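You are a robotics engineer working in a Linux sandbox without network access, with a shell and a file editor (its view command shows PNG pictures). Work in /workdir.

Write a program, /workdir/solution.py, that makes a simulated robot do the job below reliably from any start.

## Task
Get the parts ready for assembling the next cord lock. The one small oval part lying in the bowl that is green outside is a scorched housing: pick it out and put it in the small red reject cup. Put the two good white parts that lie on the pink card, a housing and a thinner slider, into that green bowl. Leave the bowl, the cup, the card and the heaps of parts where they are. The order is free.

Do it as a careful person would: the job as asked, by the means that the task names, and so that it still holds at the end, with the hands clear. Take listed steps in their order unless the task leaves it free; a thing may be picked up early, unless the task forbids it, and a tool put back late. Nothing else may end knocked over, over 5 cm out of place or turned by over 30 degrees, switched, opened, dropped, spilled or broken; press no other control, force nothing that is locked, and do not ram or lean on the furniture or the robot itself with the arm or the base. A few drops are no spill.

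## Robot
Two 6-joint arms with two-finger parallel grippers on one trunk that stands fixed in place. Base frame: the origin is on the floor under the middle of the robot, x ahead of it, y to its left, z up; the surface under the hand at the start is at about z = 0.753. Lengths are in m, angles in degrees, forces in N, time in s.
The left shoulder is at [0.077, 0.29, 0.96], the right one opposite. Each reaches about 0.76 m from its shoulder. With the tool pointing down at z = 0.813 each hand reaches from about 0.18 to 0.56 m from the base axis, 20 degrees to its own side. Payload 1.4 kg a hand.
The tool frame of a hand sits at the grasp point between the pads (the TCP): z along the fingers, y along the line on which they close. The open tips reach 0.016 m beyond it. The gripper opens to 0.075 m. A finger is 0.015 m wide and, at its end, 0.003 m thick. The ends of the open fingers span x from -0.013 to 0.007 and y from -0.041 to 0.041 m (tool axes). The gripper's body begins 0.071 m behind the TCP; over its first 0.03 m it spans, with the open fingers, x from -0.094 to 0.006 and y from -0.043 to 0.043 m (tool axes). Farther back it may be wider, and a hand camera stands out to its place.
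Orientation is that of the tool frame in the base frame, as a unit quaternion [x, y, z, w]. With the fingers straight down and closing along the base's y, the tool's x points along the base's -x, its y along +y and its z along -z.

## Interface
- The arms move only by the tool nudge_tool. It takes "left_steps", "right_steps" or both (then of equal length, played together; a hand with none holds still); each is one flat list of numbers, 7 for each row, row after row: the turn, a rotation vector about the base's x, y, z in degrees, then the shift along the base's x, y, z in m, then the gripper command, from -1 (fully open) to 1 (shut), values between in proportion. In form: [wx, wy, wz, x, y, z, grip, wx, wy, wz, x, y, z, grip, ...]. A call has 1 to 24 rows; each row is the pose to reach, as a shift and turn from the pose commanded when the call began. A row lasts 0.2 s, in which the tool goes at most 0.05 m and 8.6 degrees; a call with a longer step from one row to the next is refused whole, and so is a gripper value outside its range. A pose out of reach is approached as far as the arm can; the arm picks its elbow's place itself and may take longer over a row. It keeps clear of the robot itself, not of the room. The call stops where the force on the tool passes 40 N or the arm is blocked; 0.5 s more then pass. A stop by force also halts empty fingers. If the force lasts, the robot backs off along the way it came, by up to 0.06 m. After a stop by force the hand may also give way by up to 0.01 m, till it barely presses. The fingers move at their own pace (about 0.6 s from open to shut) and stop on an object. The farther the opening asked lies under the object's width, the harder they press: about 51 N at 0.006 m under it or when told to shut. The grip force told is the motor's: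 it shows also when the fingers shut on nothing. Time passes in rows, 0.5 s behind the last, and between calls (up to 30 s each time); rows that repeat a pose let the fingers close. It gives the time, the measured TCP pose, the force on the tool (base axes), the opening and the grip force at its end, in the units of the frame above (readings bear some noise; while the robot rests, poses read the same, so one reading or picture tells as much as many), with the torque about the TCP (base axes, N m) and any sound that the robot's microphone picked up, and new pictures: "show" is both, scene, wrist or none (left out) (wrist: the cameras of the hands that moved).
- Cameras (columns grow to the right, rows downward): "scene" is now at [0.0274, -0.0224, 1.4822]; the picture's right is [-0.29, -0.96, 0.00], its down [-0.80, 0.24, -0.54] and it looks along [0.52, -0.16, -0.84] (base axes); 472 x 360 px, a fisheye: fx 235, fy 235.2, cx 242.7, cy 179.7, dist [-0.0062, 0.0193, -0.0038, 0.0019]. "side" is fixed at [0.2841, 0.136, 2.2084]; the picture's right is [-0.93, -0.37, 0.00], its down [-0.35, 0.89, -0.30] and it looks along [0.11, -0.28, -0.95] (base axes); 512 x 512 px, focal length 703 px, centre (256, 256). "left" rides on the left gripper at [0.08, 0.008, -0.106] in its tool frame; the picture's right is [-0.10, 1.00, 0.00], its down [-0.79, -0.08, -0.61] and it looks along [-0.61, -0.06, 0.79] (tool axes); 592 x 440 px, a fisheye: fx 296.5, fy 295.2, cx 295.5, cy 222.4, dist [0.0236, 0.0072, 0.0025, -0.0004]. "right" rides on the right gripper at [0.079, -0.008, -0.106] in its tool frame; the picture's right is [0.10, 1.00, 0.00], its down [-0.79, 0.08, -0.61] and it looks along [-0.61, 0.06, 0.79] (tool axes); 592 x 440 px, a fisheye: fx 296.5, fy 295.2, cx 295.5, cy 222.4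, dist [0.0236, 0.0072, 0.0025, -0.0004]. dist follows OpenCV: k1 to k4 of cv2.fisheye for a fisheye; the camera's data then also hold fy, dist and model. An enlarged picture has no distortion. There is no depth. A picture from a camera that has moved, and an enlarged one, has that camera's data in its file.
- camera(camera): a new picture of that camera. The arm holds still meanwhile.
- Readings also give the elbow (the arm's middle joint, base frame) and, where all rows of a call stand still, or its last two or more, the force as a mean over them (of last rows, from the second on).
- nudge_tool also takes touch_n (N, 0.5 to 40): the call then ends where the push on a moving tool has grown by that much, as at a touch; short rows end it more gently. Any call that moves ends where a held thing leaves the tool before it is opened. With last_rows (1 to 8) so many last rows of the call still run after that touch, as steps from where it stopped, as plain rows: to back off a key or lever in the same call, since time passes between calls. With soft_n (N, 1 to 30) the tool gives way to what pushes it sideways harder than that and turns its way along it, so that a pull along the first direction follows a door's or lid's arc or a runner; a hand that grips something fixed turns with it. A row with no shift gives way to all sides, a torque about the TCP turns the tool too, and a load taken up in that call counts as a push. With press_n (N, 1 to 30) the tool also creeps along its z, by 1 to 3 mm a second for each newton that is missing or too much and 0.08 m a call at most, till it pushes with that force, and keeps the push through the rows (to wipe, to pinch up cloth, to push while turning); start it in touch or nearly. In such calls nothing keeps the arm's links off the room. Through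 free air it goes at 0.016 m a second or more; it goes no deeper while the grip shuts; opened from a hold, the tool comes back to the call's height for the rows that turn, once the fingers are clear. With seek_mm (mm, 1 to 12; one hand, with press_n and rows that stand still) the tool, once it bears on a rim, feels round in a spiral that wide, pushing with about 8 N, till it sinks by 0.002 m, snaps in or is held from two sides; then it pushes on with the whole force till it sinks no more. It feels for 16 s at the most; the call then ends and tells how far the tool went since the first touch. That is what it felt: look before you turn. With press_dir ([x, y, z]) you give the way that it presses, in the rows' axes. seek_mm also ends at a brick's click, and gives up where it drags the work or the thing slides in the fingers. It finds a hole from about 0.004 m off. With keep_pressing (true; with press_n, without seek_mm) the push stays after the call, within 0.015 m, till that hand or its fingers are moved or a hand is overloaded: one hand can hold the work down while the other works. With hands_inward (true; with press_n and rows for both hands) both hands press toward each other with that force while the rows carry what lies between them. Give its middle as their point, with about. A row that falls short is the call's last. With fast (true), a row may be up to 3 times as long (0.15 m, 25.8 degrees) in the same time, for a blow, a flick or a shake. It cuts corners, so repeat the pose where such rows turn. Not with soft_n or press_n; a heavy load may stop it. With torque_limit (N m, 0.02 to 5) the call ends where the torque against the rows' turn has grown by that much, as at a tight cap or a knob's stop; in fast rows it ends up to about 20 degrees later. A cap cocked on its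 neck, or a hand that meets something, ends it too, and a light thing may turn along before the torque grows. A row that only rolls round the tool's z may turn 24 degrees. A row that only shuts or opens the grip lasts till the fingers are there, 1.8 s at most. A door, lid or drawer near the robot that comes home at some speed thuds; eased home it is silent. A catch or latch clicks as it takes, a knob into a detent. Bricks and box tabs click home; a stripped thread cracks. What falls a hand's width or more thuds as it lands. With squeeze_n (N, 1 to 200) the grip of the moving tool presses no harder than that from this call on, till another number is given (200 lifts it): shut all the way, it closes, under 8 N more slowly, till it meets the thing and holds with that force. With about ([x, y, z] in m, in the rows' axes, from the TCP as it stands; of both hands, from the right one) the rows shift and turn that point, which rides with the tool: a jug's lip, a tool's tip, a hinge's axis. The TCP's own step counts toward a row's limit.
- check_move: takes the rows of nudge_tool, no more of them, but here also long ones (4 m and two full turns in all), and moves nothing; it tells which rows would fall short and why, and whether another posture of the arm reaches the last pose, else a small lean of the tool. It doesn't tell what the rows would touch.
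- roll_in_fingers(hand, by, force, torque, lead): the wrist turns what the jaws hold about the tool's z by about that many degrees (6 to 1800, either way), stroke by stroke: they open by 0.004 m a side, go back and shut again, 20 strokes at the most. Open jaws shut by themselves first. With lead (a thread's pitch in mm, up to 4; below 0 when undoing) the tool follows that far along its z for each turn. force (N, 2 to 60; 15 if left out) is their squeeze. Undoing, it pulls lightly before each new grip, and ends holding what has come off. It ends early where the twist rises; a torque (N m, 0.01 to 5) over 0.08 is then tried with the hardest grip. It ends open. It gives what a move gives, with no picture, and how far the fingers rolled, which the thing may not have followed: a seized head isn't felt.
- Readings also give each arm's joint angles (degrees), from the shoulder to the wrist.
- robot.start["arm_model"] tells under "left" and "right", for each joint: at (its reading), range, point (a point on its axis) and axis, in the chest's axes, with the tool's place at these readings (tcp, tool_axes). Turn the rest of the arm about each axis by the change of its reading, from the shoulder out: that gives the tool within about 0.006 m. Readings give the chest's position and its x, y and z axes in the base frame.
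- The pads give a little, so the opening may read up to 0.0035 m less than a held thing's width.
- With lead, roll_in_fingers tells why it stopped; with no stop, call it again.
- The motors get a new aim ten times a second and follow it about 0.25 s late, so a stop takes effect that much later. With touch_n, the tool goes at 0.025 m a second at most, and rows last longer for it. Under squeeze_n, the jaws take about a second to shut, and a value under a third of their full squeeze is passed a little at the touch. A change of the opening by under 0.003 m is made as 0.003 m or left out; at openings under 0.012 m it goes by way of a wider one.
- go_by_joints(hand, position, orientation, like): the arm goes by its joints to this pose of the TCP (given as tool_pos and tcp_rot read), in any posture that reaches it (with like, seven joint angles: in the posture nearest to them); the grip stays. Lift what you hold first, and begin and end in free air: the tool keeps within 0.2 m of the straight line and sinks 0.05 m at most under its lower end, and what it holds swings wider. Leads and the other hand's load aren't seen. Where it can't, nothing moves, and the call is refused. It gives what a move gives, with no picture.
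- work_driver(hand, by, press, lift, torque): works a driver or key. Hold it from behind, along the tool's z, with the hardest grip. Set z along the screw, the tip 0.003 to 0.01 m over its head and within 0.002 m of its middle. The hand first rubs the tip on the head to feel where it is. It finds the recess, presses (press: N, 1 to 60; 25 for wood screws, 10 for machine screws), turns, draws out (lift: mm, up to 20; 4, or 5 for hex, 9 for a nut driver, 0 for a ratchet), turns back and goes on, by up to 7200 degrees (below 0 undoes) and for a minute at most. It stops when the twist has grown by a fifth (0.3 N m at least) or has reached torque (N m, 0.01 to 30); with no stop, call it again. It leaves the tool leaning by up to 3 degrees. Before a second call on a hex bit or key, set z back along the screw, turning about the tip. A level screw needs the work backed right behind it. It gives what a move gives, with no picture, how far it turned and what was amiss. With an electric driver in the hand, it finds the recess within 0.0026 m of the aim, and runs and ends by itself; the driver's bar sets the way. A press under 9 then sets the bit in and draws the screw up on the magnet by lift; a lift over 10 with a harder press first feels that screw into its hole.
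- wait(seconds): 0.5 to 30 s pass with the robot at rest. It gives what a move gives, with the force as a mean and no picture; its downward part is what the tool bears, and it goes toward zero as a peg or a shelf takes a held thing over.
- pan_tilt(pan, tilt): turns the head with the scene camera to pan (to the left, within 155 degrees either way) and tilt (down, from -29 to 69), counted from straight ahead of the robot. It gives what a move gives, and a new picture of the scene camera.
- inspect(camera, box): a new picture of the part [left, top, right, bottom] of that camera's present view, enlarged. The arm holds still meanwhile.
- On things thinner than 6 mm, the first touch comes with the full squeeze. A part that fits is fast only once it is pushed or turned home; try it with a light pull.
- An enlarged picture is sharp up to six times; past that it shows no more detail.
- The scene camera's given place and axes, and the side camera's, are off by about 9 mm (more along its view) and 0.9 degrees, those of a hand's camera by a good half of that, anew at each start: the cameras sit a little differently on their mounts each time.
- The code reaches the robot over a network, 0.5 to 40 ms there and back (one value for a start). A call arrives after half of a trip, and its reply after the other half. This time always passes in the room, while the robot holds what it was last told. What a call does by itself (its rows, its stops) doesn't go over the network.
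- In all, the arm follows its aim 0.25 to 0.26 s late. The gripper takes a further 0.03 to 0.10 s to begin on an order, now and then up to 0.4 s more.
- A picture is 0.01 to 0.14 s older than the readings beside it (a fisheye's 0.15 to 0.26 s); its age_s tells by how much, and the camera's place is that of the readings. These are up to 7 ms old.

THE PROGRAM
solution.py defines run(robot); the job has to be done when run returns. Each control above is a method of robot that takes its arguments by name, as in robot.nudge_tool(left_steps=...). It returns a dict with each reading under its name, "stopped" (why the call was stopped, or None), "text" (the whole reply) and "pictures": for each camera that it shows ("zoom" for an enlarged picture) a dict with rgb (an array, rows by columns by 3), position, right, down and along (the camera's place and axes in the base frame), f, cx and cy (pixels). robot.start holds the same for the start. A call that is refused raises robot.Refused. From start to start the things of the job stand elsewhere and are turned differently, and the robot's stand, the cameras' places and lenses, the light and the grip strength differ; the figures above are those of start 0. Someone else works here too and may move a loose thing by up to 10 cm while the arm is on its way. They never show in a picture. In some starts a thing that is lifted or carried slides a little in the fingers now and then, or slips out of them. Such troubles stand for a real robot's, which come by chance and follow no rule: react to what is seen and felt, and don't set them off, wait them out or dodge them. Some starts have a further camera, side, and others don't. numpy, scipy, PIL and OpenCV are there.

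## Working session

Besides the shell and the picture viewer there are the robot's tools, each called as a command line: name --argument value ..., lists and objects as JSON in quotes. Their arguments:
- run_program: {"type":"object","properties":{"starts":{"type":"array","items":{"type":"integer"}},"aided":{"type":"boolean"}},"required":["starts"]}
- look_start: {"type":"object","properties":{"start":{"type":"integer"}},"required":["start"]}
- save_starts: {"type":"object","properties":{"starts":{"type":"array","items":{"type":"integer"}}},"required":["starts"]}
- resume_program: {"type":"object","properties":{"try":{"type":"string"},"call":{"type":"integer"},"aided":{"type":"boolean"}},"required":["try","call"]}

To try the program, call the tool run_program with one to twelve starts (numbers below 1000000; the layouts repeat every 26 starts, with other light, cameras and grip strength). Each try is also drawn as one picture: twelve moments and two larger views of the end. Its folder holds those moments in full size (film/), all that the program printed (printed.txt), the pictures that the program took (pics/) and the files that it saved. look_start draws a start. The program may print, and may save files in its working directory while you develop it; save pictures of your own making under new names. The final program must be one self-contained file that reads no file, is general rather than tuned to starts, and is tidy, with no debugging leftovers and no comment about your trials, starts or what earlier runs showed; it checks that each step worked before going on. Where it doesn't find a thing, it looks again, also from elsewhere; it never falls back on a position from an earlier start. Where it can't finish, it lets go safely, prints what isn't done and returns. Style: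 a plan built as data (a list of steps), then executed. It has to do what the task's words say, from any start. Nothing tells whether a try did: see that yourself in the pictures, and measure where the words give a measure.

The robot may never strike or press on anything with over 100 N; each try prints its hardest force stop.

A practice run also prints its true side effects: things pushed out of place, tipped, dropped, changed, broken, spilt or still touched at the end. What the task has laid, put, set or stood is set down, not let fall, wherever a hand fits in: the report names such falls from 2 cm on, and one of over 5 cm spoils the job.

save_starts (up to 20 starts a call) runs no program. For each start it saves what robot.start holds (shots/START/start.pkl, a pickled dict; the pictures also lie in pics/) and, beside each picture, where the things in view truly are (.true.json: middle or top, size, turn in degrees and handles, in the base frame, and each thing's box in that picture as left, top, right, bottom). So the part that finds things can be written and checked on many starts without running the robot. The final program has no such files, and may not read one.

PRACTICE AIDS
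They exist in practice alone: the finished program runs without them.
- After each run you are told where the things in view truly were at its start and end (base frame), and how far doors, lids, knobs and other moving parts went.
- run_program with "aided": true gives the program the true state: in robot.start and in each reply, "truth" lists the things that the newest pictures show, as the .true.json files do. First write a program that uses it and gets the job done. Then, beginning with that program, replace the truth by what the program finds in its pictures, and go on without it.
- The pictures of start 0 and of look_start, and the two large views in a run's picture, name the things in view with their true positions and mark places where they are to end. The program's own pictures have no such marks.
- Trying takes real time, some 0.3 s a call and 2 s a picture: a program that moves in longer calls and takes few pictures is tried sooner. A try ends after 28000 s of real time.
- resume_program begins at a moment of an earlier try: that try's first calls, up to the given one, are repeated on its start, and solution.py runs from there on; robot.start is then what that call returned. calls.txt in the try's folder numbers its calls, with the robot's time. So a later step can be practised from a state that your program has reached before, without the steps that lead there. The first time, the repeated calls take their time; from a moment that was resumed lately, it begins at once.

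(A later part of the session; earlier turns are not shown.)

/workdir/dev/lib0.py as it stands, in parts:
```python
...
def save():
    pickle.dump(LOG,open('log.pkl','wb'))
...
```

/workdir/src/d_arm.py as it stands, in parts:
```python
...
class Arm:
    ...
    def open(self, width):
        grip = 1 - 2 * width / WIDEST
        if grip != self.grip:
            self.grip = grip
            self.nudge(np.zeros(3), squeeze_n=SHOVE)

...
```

run_program --starts '[100,101,102,103,104,105,106,107,108,109]'

```text
start 100: the program ran to its end; ended at 184 s after 177 calls; force stops 0; side effects: none; picture: runs/042_start100/film.png
truly, at the start (base frame, m): scorched cord lock housing middle [0.38, 0.1, 0.761], turned 90.0 degrees; reject cup middle [0.395, -0.189, 0.768], turned 9.0 degrees; cord lock housing middle [0.48, -0.01, 0.754], turned 90.0 degrees; weighing bowl middle [0.38, 0.1, 0.775], turned 90.0 degrees; cord lock slider middle [0.481, -0.05, 0.753], turned 90.0 degrees; cord lock housing middle [0.72, -0.563, 0.768], turned 10.0 degrees; cord lock housing middle [0.695, -0.556, 0.766], turned -152.0 degrees; cord lock housing middle [0.72, -0.527, 0.763], turned 168.0 degrees; cord lock housing middle [0.709, -0.538, 0.769], turned 123.0 degrees; cord lock housing middle [0.733, -0.538, 0.767], turned 174.0 degrees; cord lock housing middle [0.692, -0.529, 0.765], turned 139.0 degrees; cord lock housing middle [0.662, -0.556, 0.759], turned -32.0 degrees; cord lock housing middle [0.681, -0.576, 0.766], turned -59.0 degrees; cord lock housing middle [0.714, -0.515, 0.77], turned 23.0 degrees; cord lock housing middle [0.702, -0.486, 0.757], turned -139.0 degrees; cord lock housing middle [0.692, -0.507, 0.76], turned 6.0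 degrees
truly, at the end (base frame, m): scorched cord lock housing middle [0.381, -0.184, 0.761], turned -38.0 degrees; reject cup middle [0.395, -0.189, 0.768], turned 9.0 degrees; cord lock housing middle [0.372, 0.103, 0.761], turned 81.0 degrees; weighing bowl middle [0.38, 0.1, 0.775], turned 90.0 degrees; cord lock slider middle [0.396, 0.096, 0.76], turned 83.0 degrees; cord lock housing middle [0.72, -0.563, 0.768], turned 10.0 degrees; cord lock housing middle [0.695, -0.556, 0.766], turned -152.0 degrees; cord lock housing middle [0.72, -0.527, 0.763], turned 168.0 degrees; cord lock housing middle [0.709, -0.538, 0.769], turned 123.0 degrees; cord lock housing middle [0.733, -0.538, 0.767], turned 174.0 degrees; cord lock housing middle [0.692, -0.529, 0.765], turned 139.0 degrees; cord lock housing middle [0.662, -0.556, 0.759], turned -32.0 degrees; cord lock housing middle [0.681, -0.576, 0.766], turned -59.0 degrees; cord lock housing middle [0.714, -0.515, 0.77], turned 23.0 degrees; cord lock housing middle [0.702, -0.486, 0.757], turned -139.0 degrees; cord lock housing middle [0.692, -0.507, 0.76], turned 6.0 degrees
Done.

start 101: the program ran to its end; ended at 216 s after 210 calls; force stops 0; side effects: none; picture: runs/042_start101/film.png
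truly, at the start (base frame, m): scorched cord lock housing middle [0.43, 0.05, 0.761], turned 90.0 degrees; reject cup middle [0.289, -0.164, 0.768], turned 17.0 degrees; cord lock housing middle [0.53, -0.06, 0.754], turned 90.0 degrees; weighing bowl middle [0.43, 0.05, 0.775], turned 90.0 degrees; cord lock slider middle [0.531, -0.1, 0.753], turned 90.0 degrees; cord lock housing middle [0.77, -0.613, 0.768], turned 10.0 degrees; cord lock housing middle [0.745, -0.606, 0.766], turned -152.0 degrees; cord lock housing middle [0.737, -0.595, 0.76], turned -102.0 degrees; cord lock housing middle [0.77, -0.577, 0.763], turned 168.0 degrees; cord lock housing middle [0.775, -0.608, 0.76], turned -83.0 degrees; cord lock housing middle [0.759, -0.588, 0.769], turned 123.0 degrees; cord lock housing middle [0.783, -0.588, 0.767], turned 174.0 degrees; cord lock housing middle [0.742, -0.579, 0.765], turned 139.0 degrees; cord lock housing middle [0.712, -0.606, 0.759], turned -32.0 degrees; cord lock housing middle [0.731, -0.626, 0.766], turned -59.0 degrees; cord lock housing middle [0.764, -0.565, 0.77], turned 23.0 degrees
truly, at the end (base frame, m): scorched cord lock housing middle [0.279, -0.157, 0.761], turned -51.0 degrees; reject cup middle [0.288, -0.165, 0.768], turned 18.0 degrees; cord lock housing middle [0.435, 0.05, 0.761], turned 85.0 degrees; weighing bowl middle [0.429, 0.05, 0.775], turned 90.0 degrees; cord lock slider middle [0.412, 0.05, 0.76], turned 92.0 degrees; cord lock housing middle [0.77, -0.613, 0.768], turned 10.0 degrees; cord lock housing middle [0.745, -0.606, 0.766], turned -152.0 degrees; cord lock housing middle [0.737, -0.595, 0.76], turned -102.0 degrees; cord lock housing middle [0.77, -0.577, 0.763], turned 168.0 degrees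; cord lock housing middle [0.775, -0.608, 0.76], turned -83.0 degrees; cord lock housing middle [0.759, -0.588, 0.769], turned 123.0 degrees; cord lock housing middle [0.783, -0.588, 0.767], turned 174.0 degrees; cord lock housing middle [0.742, -0.579, 0.765], turned 139.0 degrees; cord lock housing middle [0.712, -0.606, 0.759], turned -32.0 degrees; cord lock housing middle [0.764, -0.565, 0.77], turned 23.0 degrees; cord lock housing middle [0.752, -0.536, 0.757], turned -139.0 degrees
Done.

start 102: the program ran to its end; ended at 226 s after 215 calls; force stops 0; side effects: none; picture: runs/042_start102/film.png
truly, at the start (base frame, m): scorched cord lock housing middle [0.43, 0.05, 0.761], turned 90.0 degrees; reject cup middle [0.377, -0.082, 0.768], turned 22.0 degrees; cord lock housing middle [0.53, -0.06, 0.754], turned 90.0 degrees; weighing bowl middle [0.43, 0.05, 0.775], turned 90.0 degrees; cord lock slider middle [0.531, -0.1, 0.753], turned 90.0 degrees; cord lock housing middle [0.77, -0.613, 0.768], turned 10.0 degrees; cord lock housing middle [0.745, -0.606, 0.766], turned -152.0 degrees; cord lock housing middle [0.77, -0.577, 0.763], turned 168.0 degrees; cord lock housing middle [0.759, -0.588, 0.769], turned 123.0 degrees; cord lock housing middle [0.783, -0.588, 0.767], turned 174.0 degrees; cord lock housing middle [0.742, -0.579, 0.765], turned 139.0 degrees; cord lock housing middle [0.712, -0.606, 0.759], turned -32.0 degrees; cord lock housing middle [0.731, -0.626, 0.766], turned -59.0 degrees; cord lock housing middle [0.764, -0.565, 0.77], turned 23.0 degrees; cord lock housing middle [0.752, -0.536, 0.757], turned -139.0 degrees; cord lock housing middle [0.742, -0.557, 0.76], turned 6.0 degrees
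truly, at the end (base frame, m): scorched cord lock housing middle [0.358, -0.077, 0.761], turned -39.0 degrees; reject cup middle [0.375, -0.084, 0.768], turned 23.0 degrees; cord lock housing middle [0.43, 0.063, 0.761], turned -150.0 degrees; weighing bowl middle [0.43, 0.05, 0.775], turned 90.0 degrees; cord lock slider middle [0.428, 0.044, 0.76], turned -171.0 degrees; cord lock housing middle [0.77, -0.613, 0.768], turned 10.0 degrees; cord lock housing middle [0.745, -0.606, 0.766], turned -152.0 degrees; cord lock housing middle [0.77, -0.577, 0.763], turned 168.0 degrees; cord lock housing middle [0.759, -0.588, 0.769], turned 123.0 degrees; cord lock housing middle [0.783, -0.588, 0.767], turned 174.0 degrees; cord lock housing middle [0.742, -0.579, 0.765], turned 139.0 degrees; cord lock housing middle [0.712, -0.606, 0.759], turned -32.0 degrees; cord lock housing middle [0.764, -0.565, 0.77], turned 23.0 degrees; cord lock housing middle [0.752, -0.536, 0.757], turned -139.0 degrees; cord lock housing middle [0.742, -0.557, 0.76], turned 6.0 degrees; cord lock housing middle [0.725, -0.614, 0.768], turned 114.0 degrees
Done.

start 103: the program ran to its end; ended at 306 s after 273 calls; force stops 0; side effects: none; picture: runs/042_start103/film.png
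truly, at the start (base frame, m): scorched cord lock housing middle [0.48, 0.05, 0.761], turned 90.0 degrees; reject cup middle [0.385, -0.108, 0.768], turned -142.0 degrees; cord lock housing middle [0.58, -0.06, 0.754], turned 90.0 degrees; weighing bowl middle [0.48, 0.05, 0.775], turned 90.0 degrees; cord lock slider middle [0.581, -0.1, 0.753], turned 90.0 degrees; cord lock housing middle [0.82, -0.613, 0.768], turned 10.0 degrees; cord lock housing middle [0.794, -0.606, 0.766], turned -152.0 degrees; cord lock housing middle [0.82, -0.577, 0.763], turned 168.0 degrees; cord lock housing middle [0.809, -0.589, 0.769], turned 123.0 degrees; cord lock housing middle [0.833, -0.588, 0.767], turned 174.0 degrees; cord lock housing middle [0.792, -0.579, 0.765], turned 139.0 degrees; cord lock housing middle [0.762, -0.607, 0.759], turned -32.0 degrees; cord lock housing middle [0.814, -0.565, 0.77], turned 23.0 degrees; cord lock housing middle [0.791, -0.557, 0.76], turned 6.0 degrees; cord lock housing middle [0.774, -0.614, 0.768], turned 114.0 degrees; cord lock housing middle [0.809, -0.533, 0.763], turned -93.0 degrees
truly, at the end (base frame, m): scorched cord lock housing middle [0.399, -0.128, 0.761], turned 135.0 degrees; reject cup middle [0.387, -0.113, 0.768], turned -145.0 degrees; cord lock housing middle [0.472, 0.049, 0.761], turned 102.0 degrees; weighing bowl middle [0.48, 0.05, 0.775], turned 90.0 degrees; cord lock slider middle [0.497, 0.055, 0.76], turned 100.0 degrees; cord lock housing middle [0.82, -0.613, 0.768], turned 10.0 degrees; cord lock housing middle [0.794, -0.606, 0.766], turned -152.0 degrees; cord lock housing middle [0.82, -0.577, 0.763], turned 168.0 degrees; cord lock housing middle [0.809, -0.589, 0.769], turned 123.0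 degrees; cord lock housing middle [0.833, -0.588, 0.767], turned 174.0 degrees; cord lock housing middle [0.792, -0.579, 0.765], turned 139.0 degrees; cord lock housing middle [0.762, -0.607, 0.759], turned -32.0 degrees; cord lock housing middle [0.814, -0.565, 0.77], turned 23.0 degrees; cord lock housing middle [0.791, -0.557, 0.76], turned 6.0 degrees; cord lock housing middle [0.774, -0.614, 0.768], turned 114.0 degrees; cord lock housing middle [0.809, -0.533, 0.763], turned -93.0 degrees
Done.

start 104: the program ran to its end; ended at 204 s after 176 calls; force stops 0; side effects: none; picture: runs/042_start104/film.png
truly, at the start (base frame, m): scorched cord lock housing middle [0.43, 0.05, 0.761], turned 90.0 degrees; reject cup middle [0.309, -0.125, 0.768], turned 66.0 degrees; cord lock housing middle [0.53, -0.06, 0.754], turned 90.0 degrees; weighing bowl middle [0.43, 0.05, 0.775], turned 90.0 degrees; cord lock slider middle [0.531, -0.1, 0.753], turned 90.0 degrees; cord lock housing middle [0.77, -0.613, 0.768], turned 10.0 degrees; cord lock housing middle [0.745, -0.606, 0.766], turned -152.0 degrees; cord lock housing middle [0.77, -0.577, 0.763], turned 168.0 degrees; cord lock housing middle [0.759, -0.588, 0.769], turned 123.0 degrees; cord lock housing middle [0.783, -0.588, 0.767], turned 174.0 degrees; cord lock housing middle [0.742, -0.579, 0.765], turned 139.0 degrees; cord lock housing middle [0.712, -0.606, 0.759], turned -32.0 degrees; cord lock housing middle [0.764, -0.565, 0.77], turned 23.0 degrees; cord lock housing middle [0.752, -0.536, 0.757], turned -139.0 degrees; cord lock housing middle [0.742, -0.557, 0.76], turned 6.0 degrees; cord lock housing middle [0.725, -0.614, 0.768], turned 114.0 degrees
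truly, at the end (base frame, m): scorched cord lock housing middle [0.3, -0.12, 0.761], turned 145.0 degrees; reject cup middle [0.309, -0.124, 0.768], turned 66.0 degrees; cord lock housing middle [0.437, 0.047, 0.761], turned -153.0 degrees; weighing bowl middle [0.429, 0.05, 0.775], turned 90.0 degrees; cord lock slider middle [0.413, 0.051, 0.76], turned 85.0 degrees; cord lock housing middle [0.77, -0.613, 0.768], turned 10.0 degrees; cord lock housing middle [0.745, -0.606, 0.766], turned -152.0 degrees; cord lock housing middle [0.77, -0.577, 0.763], turned 168.0 degrees; cord lock housing middle [0.759, -0.588, 0.769], turned 123.0 degrees; cord lock housing middle [0.783, -0.588, 0.767], turned 174.0 degrees; cord lock housing middle [0.742, -0.579, 0.765], turned 139.0 degrees; cord lock housing middle [0.712, -0.606, 0.759], turned -32.0 degrees; cord lock housing middle [0.764, -0.565, 0.77], turned 23.0 degrees; cord lock housing middle [0.742, -0.557, 0.76], turned 6.0 degrees; cord lock housing middle [0.725, -0.614, 0.768], turned 114.0 degrees; cord lock housing middle [0.759, -0.532, 0.763], turned -93.0 degrees
Done.

start 105: the program ran to its end; ended at 217 s after 209 calls; force stops 0; side effects: none; picture: runs/042_start105/film.png
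truly, at the start (base frame, m): scorched cord lock housing middle [0.43, 0.1, 0.761], turned 90.0 degrees; reject cup middle [0.397, -0.163, 0.768], turned -167.0 degrees; cord lock housing middle [0.53, -0.01, 0.754], turned 90.0 degrees; weighing bowl middle [0.43, 0.1, 0.775], turned 90.0 degrees; cord lock slider middle [0.531, -0.05, 0.753], turned 90.0 degrees; cord lock housing middle [0.77, -0.563, 0.768], turned 10.0 degrees; cord lock housing middle [0.745, -0.556, 0.766], turned -152.0 degrees; cord lock housing middle [0.77, -0.527, 0.763], turned 168.0 degrees; cord lock housing middle [0.759, -0.538, 0.769], turned 123.0 degrees; cord lock housing middle [0.783, -0.538, 0.767], turned 174.0 degrees; cord lock housing middle [0.742, -0.529, 0.765], turned 139.0 degrees; cord lock housing middle [0.712, -0.556, 0.759], turned -32.0 degrees; cord lock housing middle [0.731, -0.576, 0.766], turned -59.0 degrees; cord lock housing middle [0.764, -0.515, 0.77], turned 23.0 degrees; cord lock housing middle [0.752, -0.486, 0.757], turned -139.0 degrees; cord lock housing middle [0.742, -0.507, 0.76], turned 6.0 degrees
truly, at the end (base frame, m): scorched cord lock housing middle [0.395, -0.178, 0.761], turned 87.0 degrees; reject cup middle [0.397, -0.163, 0.768], turned -167.0 degrees; cord lock housing middle [0.419, 0.107, 0.761], turned 80.0 degrees; weighing bowl middle [0.431, 0.101, 0.775], turned 92.0 degrees; cord lock slider middle [0.45, 0.105, 0.76], turned 102.0 degrees; cord lock housing middle [0.77, -0.563, 0.768], turned 10.0 degrees; cord lock housing middle [0.745, -0.556, 0.766], turned -152.0 degrees; cord lock housing middle [0.77, -0.527, 0.763], turned 168.0 degrees; cord lock housing middle [0.759, -0.538, 0.769], turned 123.0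 degrees; cord lock housing middle [0.783, -0.538, 0.767], turned 174.0 degrees; cord lock housing middle [0.742, -0.529, 0.765], turned 139.0 degrees; cord lock housing middle [0.712, -0.556, 0.759], turned -32.0 degrees; cord lock housing middle [0.731, -0.576, 0.766], turned -59.0 degrees; cord lock housing middle [0.764, -0.515, 0.77], turned 23.0 degrees; cord lock housing middle [0.752, -0.486, 0.757], turned -139.0 degrees; cord lock housing middle [0.742, -0.507, 0.76], turned 6.0 degrees
Done.

start 106: the program ran to its end; ended at 189 s after 184 calls; force stops 0; side effects: none; picture: runs/042_start106/film.png
truly, at the start (base frame, m): scorched cord lock housing middle [0.43, 0.05, 0.761], turned 90.0 degrees; reject cup middle [0.333, -0.137, 0.768], turned -126.0 degrees; cord lock housing middle [0.53, -0.06, 0.754], turned 90.0 degrees; weighing bowl middle [0.43, 0.05, 0.775], turned 90.0 degrees; cord lock slider middle [0.531, -0.1, 0.753], turned 90.0 degrees; cord lock housing middle [0.77, -0.613, 0.768], turned 10.0 degrees; cord lock housing middle [0.745, -0.606, 0.766], turned -152.0 degrees; cord lock housing middle [0.77, -0.577, 0.763], turned 168.0 degrees; cord lock housing middle [0.759, -0.588, 0.769], turned 123.0 degrees; cord lock housing middle [0.783, -0.588, 0.767], turned 174.0 degrees; cord lock housing middle [0.742, -0.579, 0.765], turned 139.0 degrees; cord lock housing middle [0.712, -0.606, 0.759], turned -32.0 degrees; cord lock housing middle [0.731, -0.626, 0.766], turned -59.0 degrees; cord lock housing middle [0.764, -0.565, 0.77], turned 23.0 degrees; cord lock housing middle [0.752, -0.536, 0.757], turned -139.0 degrees; cord lock housing middle [0.742, -0.557, 0.76], turned 6.0 degrees
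truly, at the end (base frame, m): scorched cord lock housing middle [0.334, -0.155, 0.761], turned 118.0 degrees; reject cup middle [0.333, -0.137, 0.768], turned -126.0 degrees; cord lock housing middle [0.435, 0.049, 0.761], turned 81.0 degrees; weighing bowl middle [0.43, 0.05, 0.775], turned 90.0 degrees; cord lock slider middle [0.416, 0.052, 0.76], turned 94.0 degrees; cord lock housing middle [0.77, -0.613, 0.768], turned 10.0 degrees; cord lock housing middle [0.745, -0.606, 0.766], turned -152.0 degrees; cord lock housing middle [0.77, -0.577, 0.763], turned 168.0 degrees; cord lock housing middle [0.759, -0.588, 0.769], turned 123.0 degrees; cord lock housing middle [0.783, -0.588, 0.767], turned 174.0 degrees; cord lock housing middle [0.742, -0.579, 0.765], turned 139.0 degrees; cord lock housing middle [0.712, -0.606, 0.759], turned -32.0 degrees; cord lock housing middle [0.731, -0.626, 0.766], turned -59.0 degrees; cord lock housing middle [0.764, -0.565, 0.77], turned 23.0 degrees; cord lock housing middle [0.752, -0.536, 0.757], turned -139.0 degrees; cord lock housing middle [0.742, -0.557, 0.76], turned 6.0 degrees
Done.

start 107: the program ran to its end; ended at 227 s after 219 calls; force stops 0; side effects: none; picture: runs/042_start107/film.png
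truly, at the start (base frame, m): scorched cord lock housing middle [0.43, 0.05, 0.761], turned 90.0 degrees; reject cup middle [0.425, -0.214, 0.768], turned -155.0 degrees; cord lock housing middle [0.53, -0.06, 0.754], turned 90.0 degrees; weighing bowl middle [0.43, 0.05, 0.775], turned 90.0 degrees; cord lock slider middle [0.531, -0.1, 0.753], turned 90.0 degrees; cord lock housing middle [0.77, -0.613, 0.768], turned 10.0 degrees; cord lock housing middle [0.745, -0.606, 0.766], turned -152.0 degrees; cord lock housing middle [0.77, -0.577, 0.763], turned 168.0 degrees; cord lock housing middle [0.759, -0.588, 0.769], turned 123.0 degrees; cord lock housing middle [0.783, -0.588, 0.767], turned 174.0 degrees; cord lock housing middle [0.742, -0.579, 0.765], turned 139.0 degrees; cord lock housing middle [0.712, -0.606, 0.759], turned -32.0 degrees; cord lock housing middle [0.731, -0.626, 0.766], turned -59.0 degrees; cord lock housing middle [0.764, -0.565, 0.77], turned 23.0 degrees; cord lock housing middle [0.752, -0.536, 0.757], turned -139.0 degrees; cord lock housing middle [0.742, -0.557, 0.76], turned 6.0 degrees
truly, at the end (base frame, m): scorched cord lock housing middle [0.426, -0.231, 0.761], turned 107.0 degrees; reject cup middle [0.425, -0.214, 0.768], turned -155.0 degrees; cord lock housing middle [0.416, 0.048, 0.761], turned 83.0 degrees; weighing bowl middle [0.43, 0.05, 0.775], turned 90.0 degrees; cord lock slider middle [0.442, 0.052, 0.76], turned 90.0 degrees; cord lock housing middle [0.77, -0.613, 0.768], turned 10.0 degrees; cord lock housing middle [0.745, -0.606, 0.766], turned -152.0 degrees; cord lock housing middle [0.77, -0.577, 0.763], turned 168.0 degrees; cord lock housing middle [0.759, -0.588, 0.769], turned 123.0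 degrees; cord lock housing middle [0.783, -0.588, 0.767], turned 174.0 degrees; cord lock housing middle [0.742, -0.579, 0.765], turned 139.0 degrees; cord lock housing middle [0.712, -0.606, 0.759], turned -32.0 degrees; cord lock housing middle [0.731, -0.626, 0.766], turned -59.0 degrees; cord lock housing middle [0.764, -0.565, 0.77], turned 23.0 degrees; cord lock housing middle [0.752, -0.536, 0.757], turned -139.0 degrees; cord lock housing middle [0.742, -0.557, 0.76], turned 6.0 degrees
Done.

start 108: the program ran to its end; ended at 181 s after 181 calls; force stops 0; side effects: none; picture: runs/042_start108/film.png
truly, at the start (base frame, m): scorched cord lock housing middle [0.38, 0.05, 0.761], turned 90.0 degrees; reject cup middle [0.33, -0.107, 0.768], turned -3.0 degrees; cord lock housing middle [0.48, -0.06, 0.754], turned 90.0 degrees; weighing bowl middle [0.38, 0.05, 0.775], turned 90.0 degrees; cord lock slider middle [0.481, -0.1, 0.753], turned 90.0 degrees; cord lock housing middle [0.72, -0.613, 0.768], turned 10.0 degrees; cord lock housing middle [0.695, -0.606, 0.766], turned -152.0 degrees; cord lock housing middle [0.709, -0.588, 0.769], turned 123.0 degrees; cord lock housing middle [0.733, -0.588, 0.767], turned 174.0 degrees; cord lock housing middle [0.692, -0.579, 0.765], turned 139.0 degrees; cord lock housing middle [0.662, -0.606, 0.759], turned -32.0 degrees; cord lock housing middle [0.681, -0.626, 0.766], turned -59.0 degrees; cord lock housing middle [0.714, -0.565, 0.77], turned 23.0 degrees; cord lock housing middle [0.702, -0.536, 0.757], turned -139.0 degrees; cord lock housing middle [0.692, -0.557, 0.76], turned 6.0 degrees; cord lock housing middle [0.675, -0.614, 0.768], turned 114.0 degrees
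truly, at the end (base frame, m): scorched cord lock housing middle [0.316, -0.099, 0.761], turned -54.0 degrees; reject cup middle [0.327, -0.109, 0.768], turned -2.0 degrees; cord lock housing middle [0.386, 0.043, 0.761], turned 96.0 degrees; weighing bowl middle [0.38, 0.05, 0.775], turned 90.0 degrees; cord lock slider middle [0.365, 0.051, 0.76], turned 101.0 degrees; cord lock housing middle [0.72, -0.613, 0.768], turned 10.0 degrees; cord lock housing middle [0.695, -0.606, 0.766], turned -152.0 degrees; cord lock housing middle [0.709, -0.588, 0.769], turned 123.0 degrees; cord lock housing middle [0.733, -0.588, 0.767], turned 174.0 degrees; cord lock housing middle [0.692, -0.579, 0.765], turned 139.0 degrees; cord lock housing middle [0.662, -0.606, 0.759], turned -32.0 degrees; cord lock housing middle [0.681, -0.626, 0.766], turned -59.0 degrees; cord lock housing middle [0.714, -0.565, 0.77], turned 23.0 degrees; cord lock housing middle [0.702, -0.536, 0.757], turned -139.0 degrees; cord lock housing middle [0.692, -0.557, 0.76], turned 6.0 degrees; cord lock housing middle [0.675, -0.614, 0.768], turned 114.0 degrees
Done.

start 109: the program ran to its end; ended at 183 s after 170 calls; force stops 0; side effects: none; picture: runs/042_start109/film.png
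truly, at the start (base frame, m): scorched cord lock housing middle [0.38, 0.1, 0.761], turned 90.0 degrees; reject cup middle [0.31, -0.154, 0.768], turned 54.0 degrees; cord lock housing middle [0.48, -0.01, 0.754], turned 90.0 degrees; weighing bowl middle [0.38, 0.1, 0.775], turned 90.0 degrees; cord lock slider middle [0.481, -0.05, 0.753], turned 90.0 degrees; cord lock housing middle [0.72, -0.563, 0.768], turned 10.0 degrees; cord lock housing middle [0.694, -0.556, 0.766], turned -152.0 degrees; cord lock housing middle [0.686, -0.545, 0.76], turned -102.0 degrees; cord lock housing middle [0.72, -0.527, 0.763], turned 168.0 degrees; cord lock housing middle [0.709, -0.539, 0.769], turned 123.0 degrees; cord lock housing middle [0.733, -0.538, 0.767], turned 174.0 degrees; cord lock housing middle [0.692, -0.529, 0.765], turned 139.0 degrees; cord lock housing middle [0.662, -0.557, 0.759], turned -32.0 degrees; cord lock housing middle [0.681, -0.577, 0.766], turned -59.0 degrees; cord lock housing middle [0.714, -0.515, 0.77], turned 23.0 degrees; cord lock housing middle [0.702, -0.486, 0.757], turned -139.0 degrees
truly, at the end (base frame, m): scorched cord lock housing middle [0.296, -0.155, 0.761], turned -5.0 degrees; reject cup middle [0.309, -0.155, 0.768], turned 54.0 degrees; cord lock housing middle [0.37, 0.102, 0.761], turned 81.0 degrees; weighing bowl middle [0.38, 0.1, 0.775], turned 90.0 degrees; cord lock slider middle [0.395, 0.096, 0.76], turned 85.0 degrees; cord lock housing middle [0.72, -0.563, 0.768], turned 10.0 degrees; cord lock housing middle [0.694, -0.556, 0.766], turned -152.0 degrees; cord lock housing middle [0.686, -0.545, 0.76], turned -102.0 degrees; cord lock housing middle [0.72, -0.527, 0.763], turned 168.0 degrees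; cord lock housing middle [0.709, -0.539, 0.769], turned 123.0 degrees; cord lock housing middle [0.733, -0.538, 0.767], turned 174.0 degrees; cord lock housing middle [0.692, -0.529, 0.765], turned 139.0 degrees; cord lock housing middle [0.662, -0.557, 0.759], turned -32.0 degrees; cord lock housing middle [0.681, -0.577, 0.766], turned -59.0 degrees; cord lock housing middle [0.714, -0.515, 0.77], turned 23.0 degrees; cord lock housing middle [0.702, -0.486, 0.757], turned -139.0 degrees
Done.
```

View /workdir/runs/042_start103/film.png

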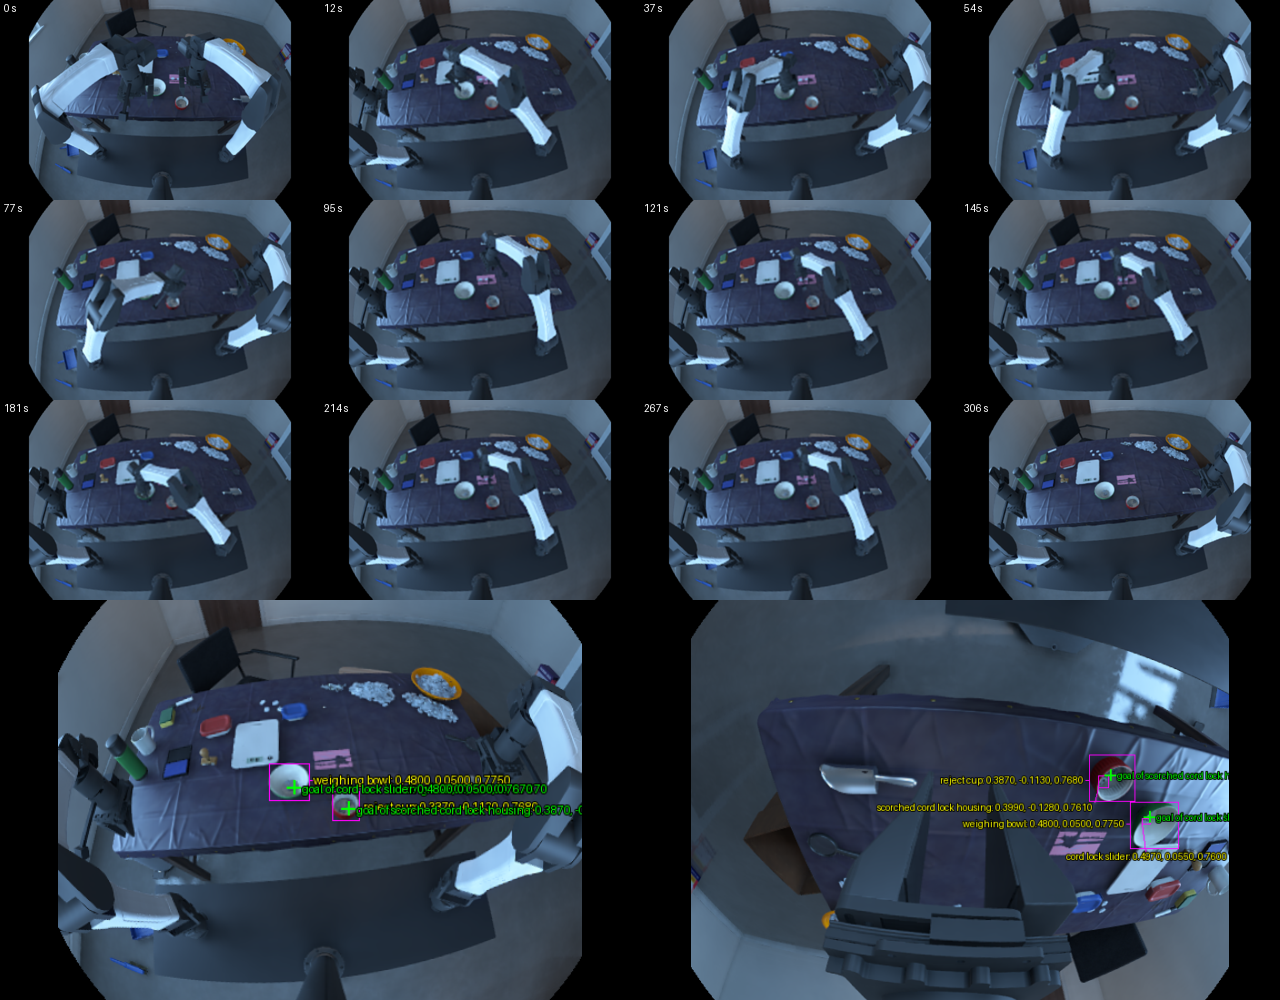

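```bash
cd /workdir; ls runs/042_start103 runs/042_start103/film; ls runs/042_start103/pics | tail -8; head -5 runs/042_start103/calls.txt | cut -c1-250; for s in 100 101 102 103 104 105 106 107 108 109; do echo -n "$s: "; cat runs/042_start$s/printed.txt | tr '\n' ' '; echo; done
```

```text
runs/042_start103:
calls.txt
film
film.png
pics
printed.txt
solution.py

runs/042_start103/film:
00_0s.png
01_12s.png
02_37s.png
03_54s.png
04_77s.png
05_95s.png
06_121s.png
07_145s.png
08_181s.png
09_214s.png
10_267s.png
11_306s.png
304_right.json
304_right.png
305_zoom.json
305_zoom.png
306_right.json
306_right.png
307_zoom.json
307_zoom.png
1 3.0 s nudge_tool
2 5.9 s nudge_tool
3 7.0 s pan_tilt
4 7.0 s inspect
5 12.3 s nudge_tool
100: Done. 
101: Done. 
102: Done. 
103: Done. 
104: Done. 
105: Done. 
106: Done. 
107: Done. 
108: Done. 
109: Done. 
```

```bash
cd /workdir && cat > dev/last.py <<'P'
import sys,glob
from PIL import Image,ImageDraw
ds=sorted(glob.glob(f'/workdir/runs/{sys.argv[1]}_start*'))
W=260;n=5 if len(ds)<=10 else 6
M=Image.new('RGB',(W*n,W*((len(ds)+n-1)//n)))
for i,d in enumerate(ds):
    im=Image.open(sorted(glob.glob(d+'/pics/*_zoom.png'))[-1]).convert('RGB').resize((W,W))
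    ImageDraw.Draw(im).text((4,4),d.split('start')[1],fill=(255,255,0))
    M.paste(im,(W*(i%n),W*(i//n)))
M.save('/workdir/dev/m1.png')
P
python dev/last.py 042
```

```text
(no output)
```

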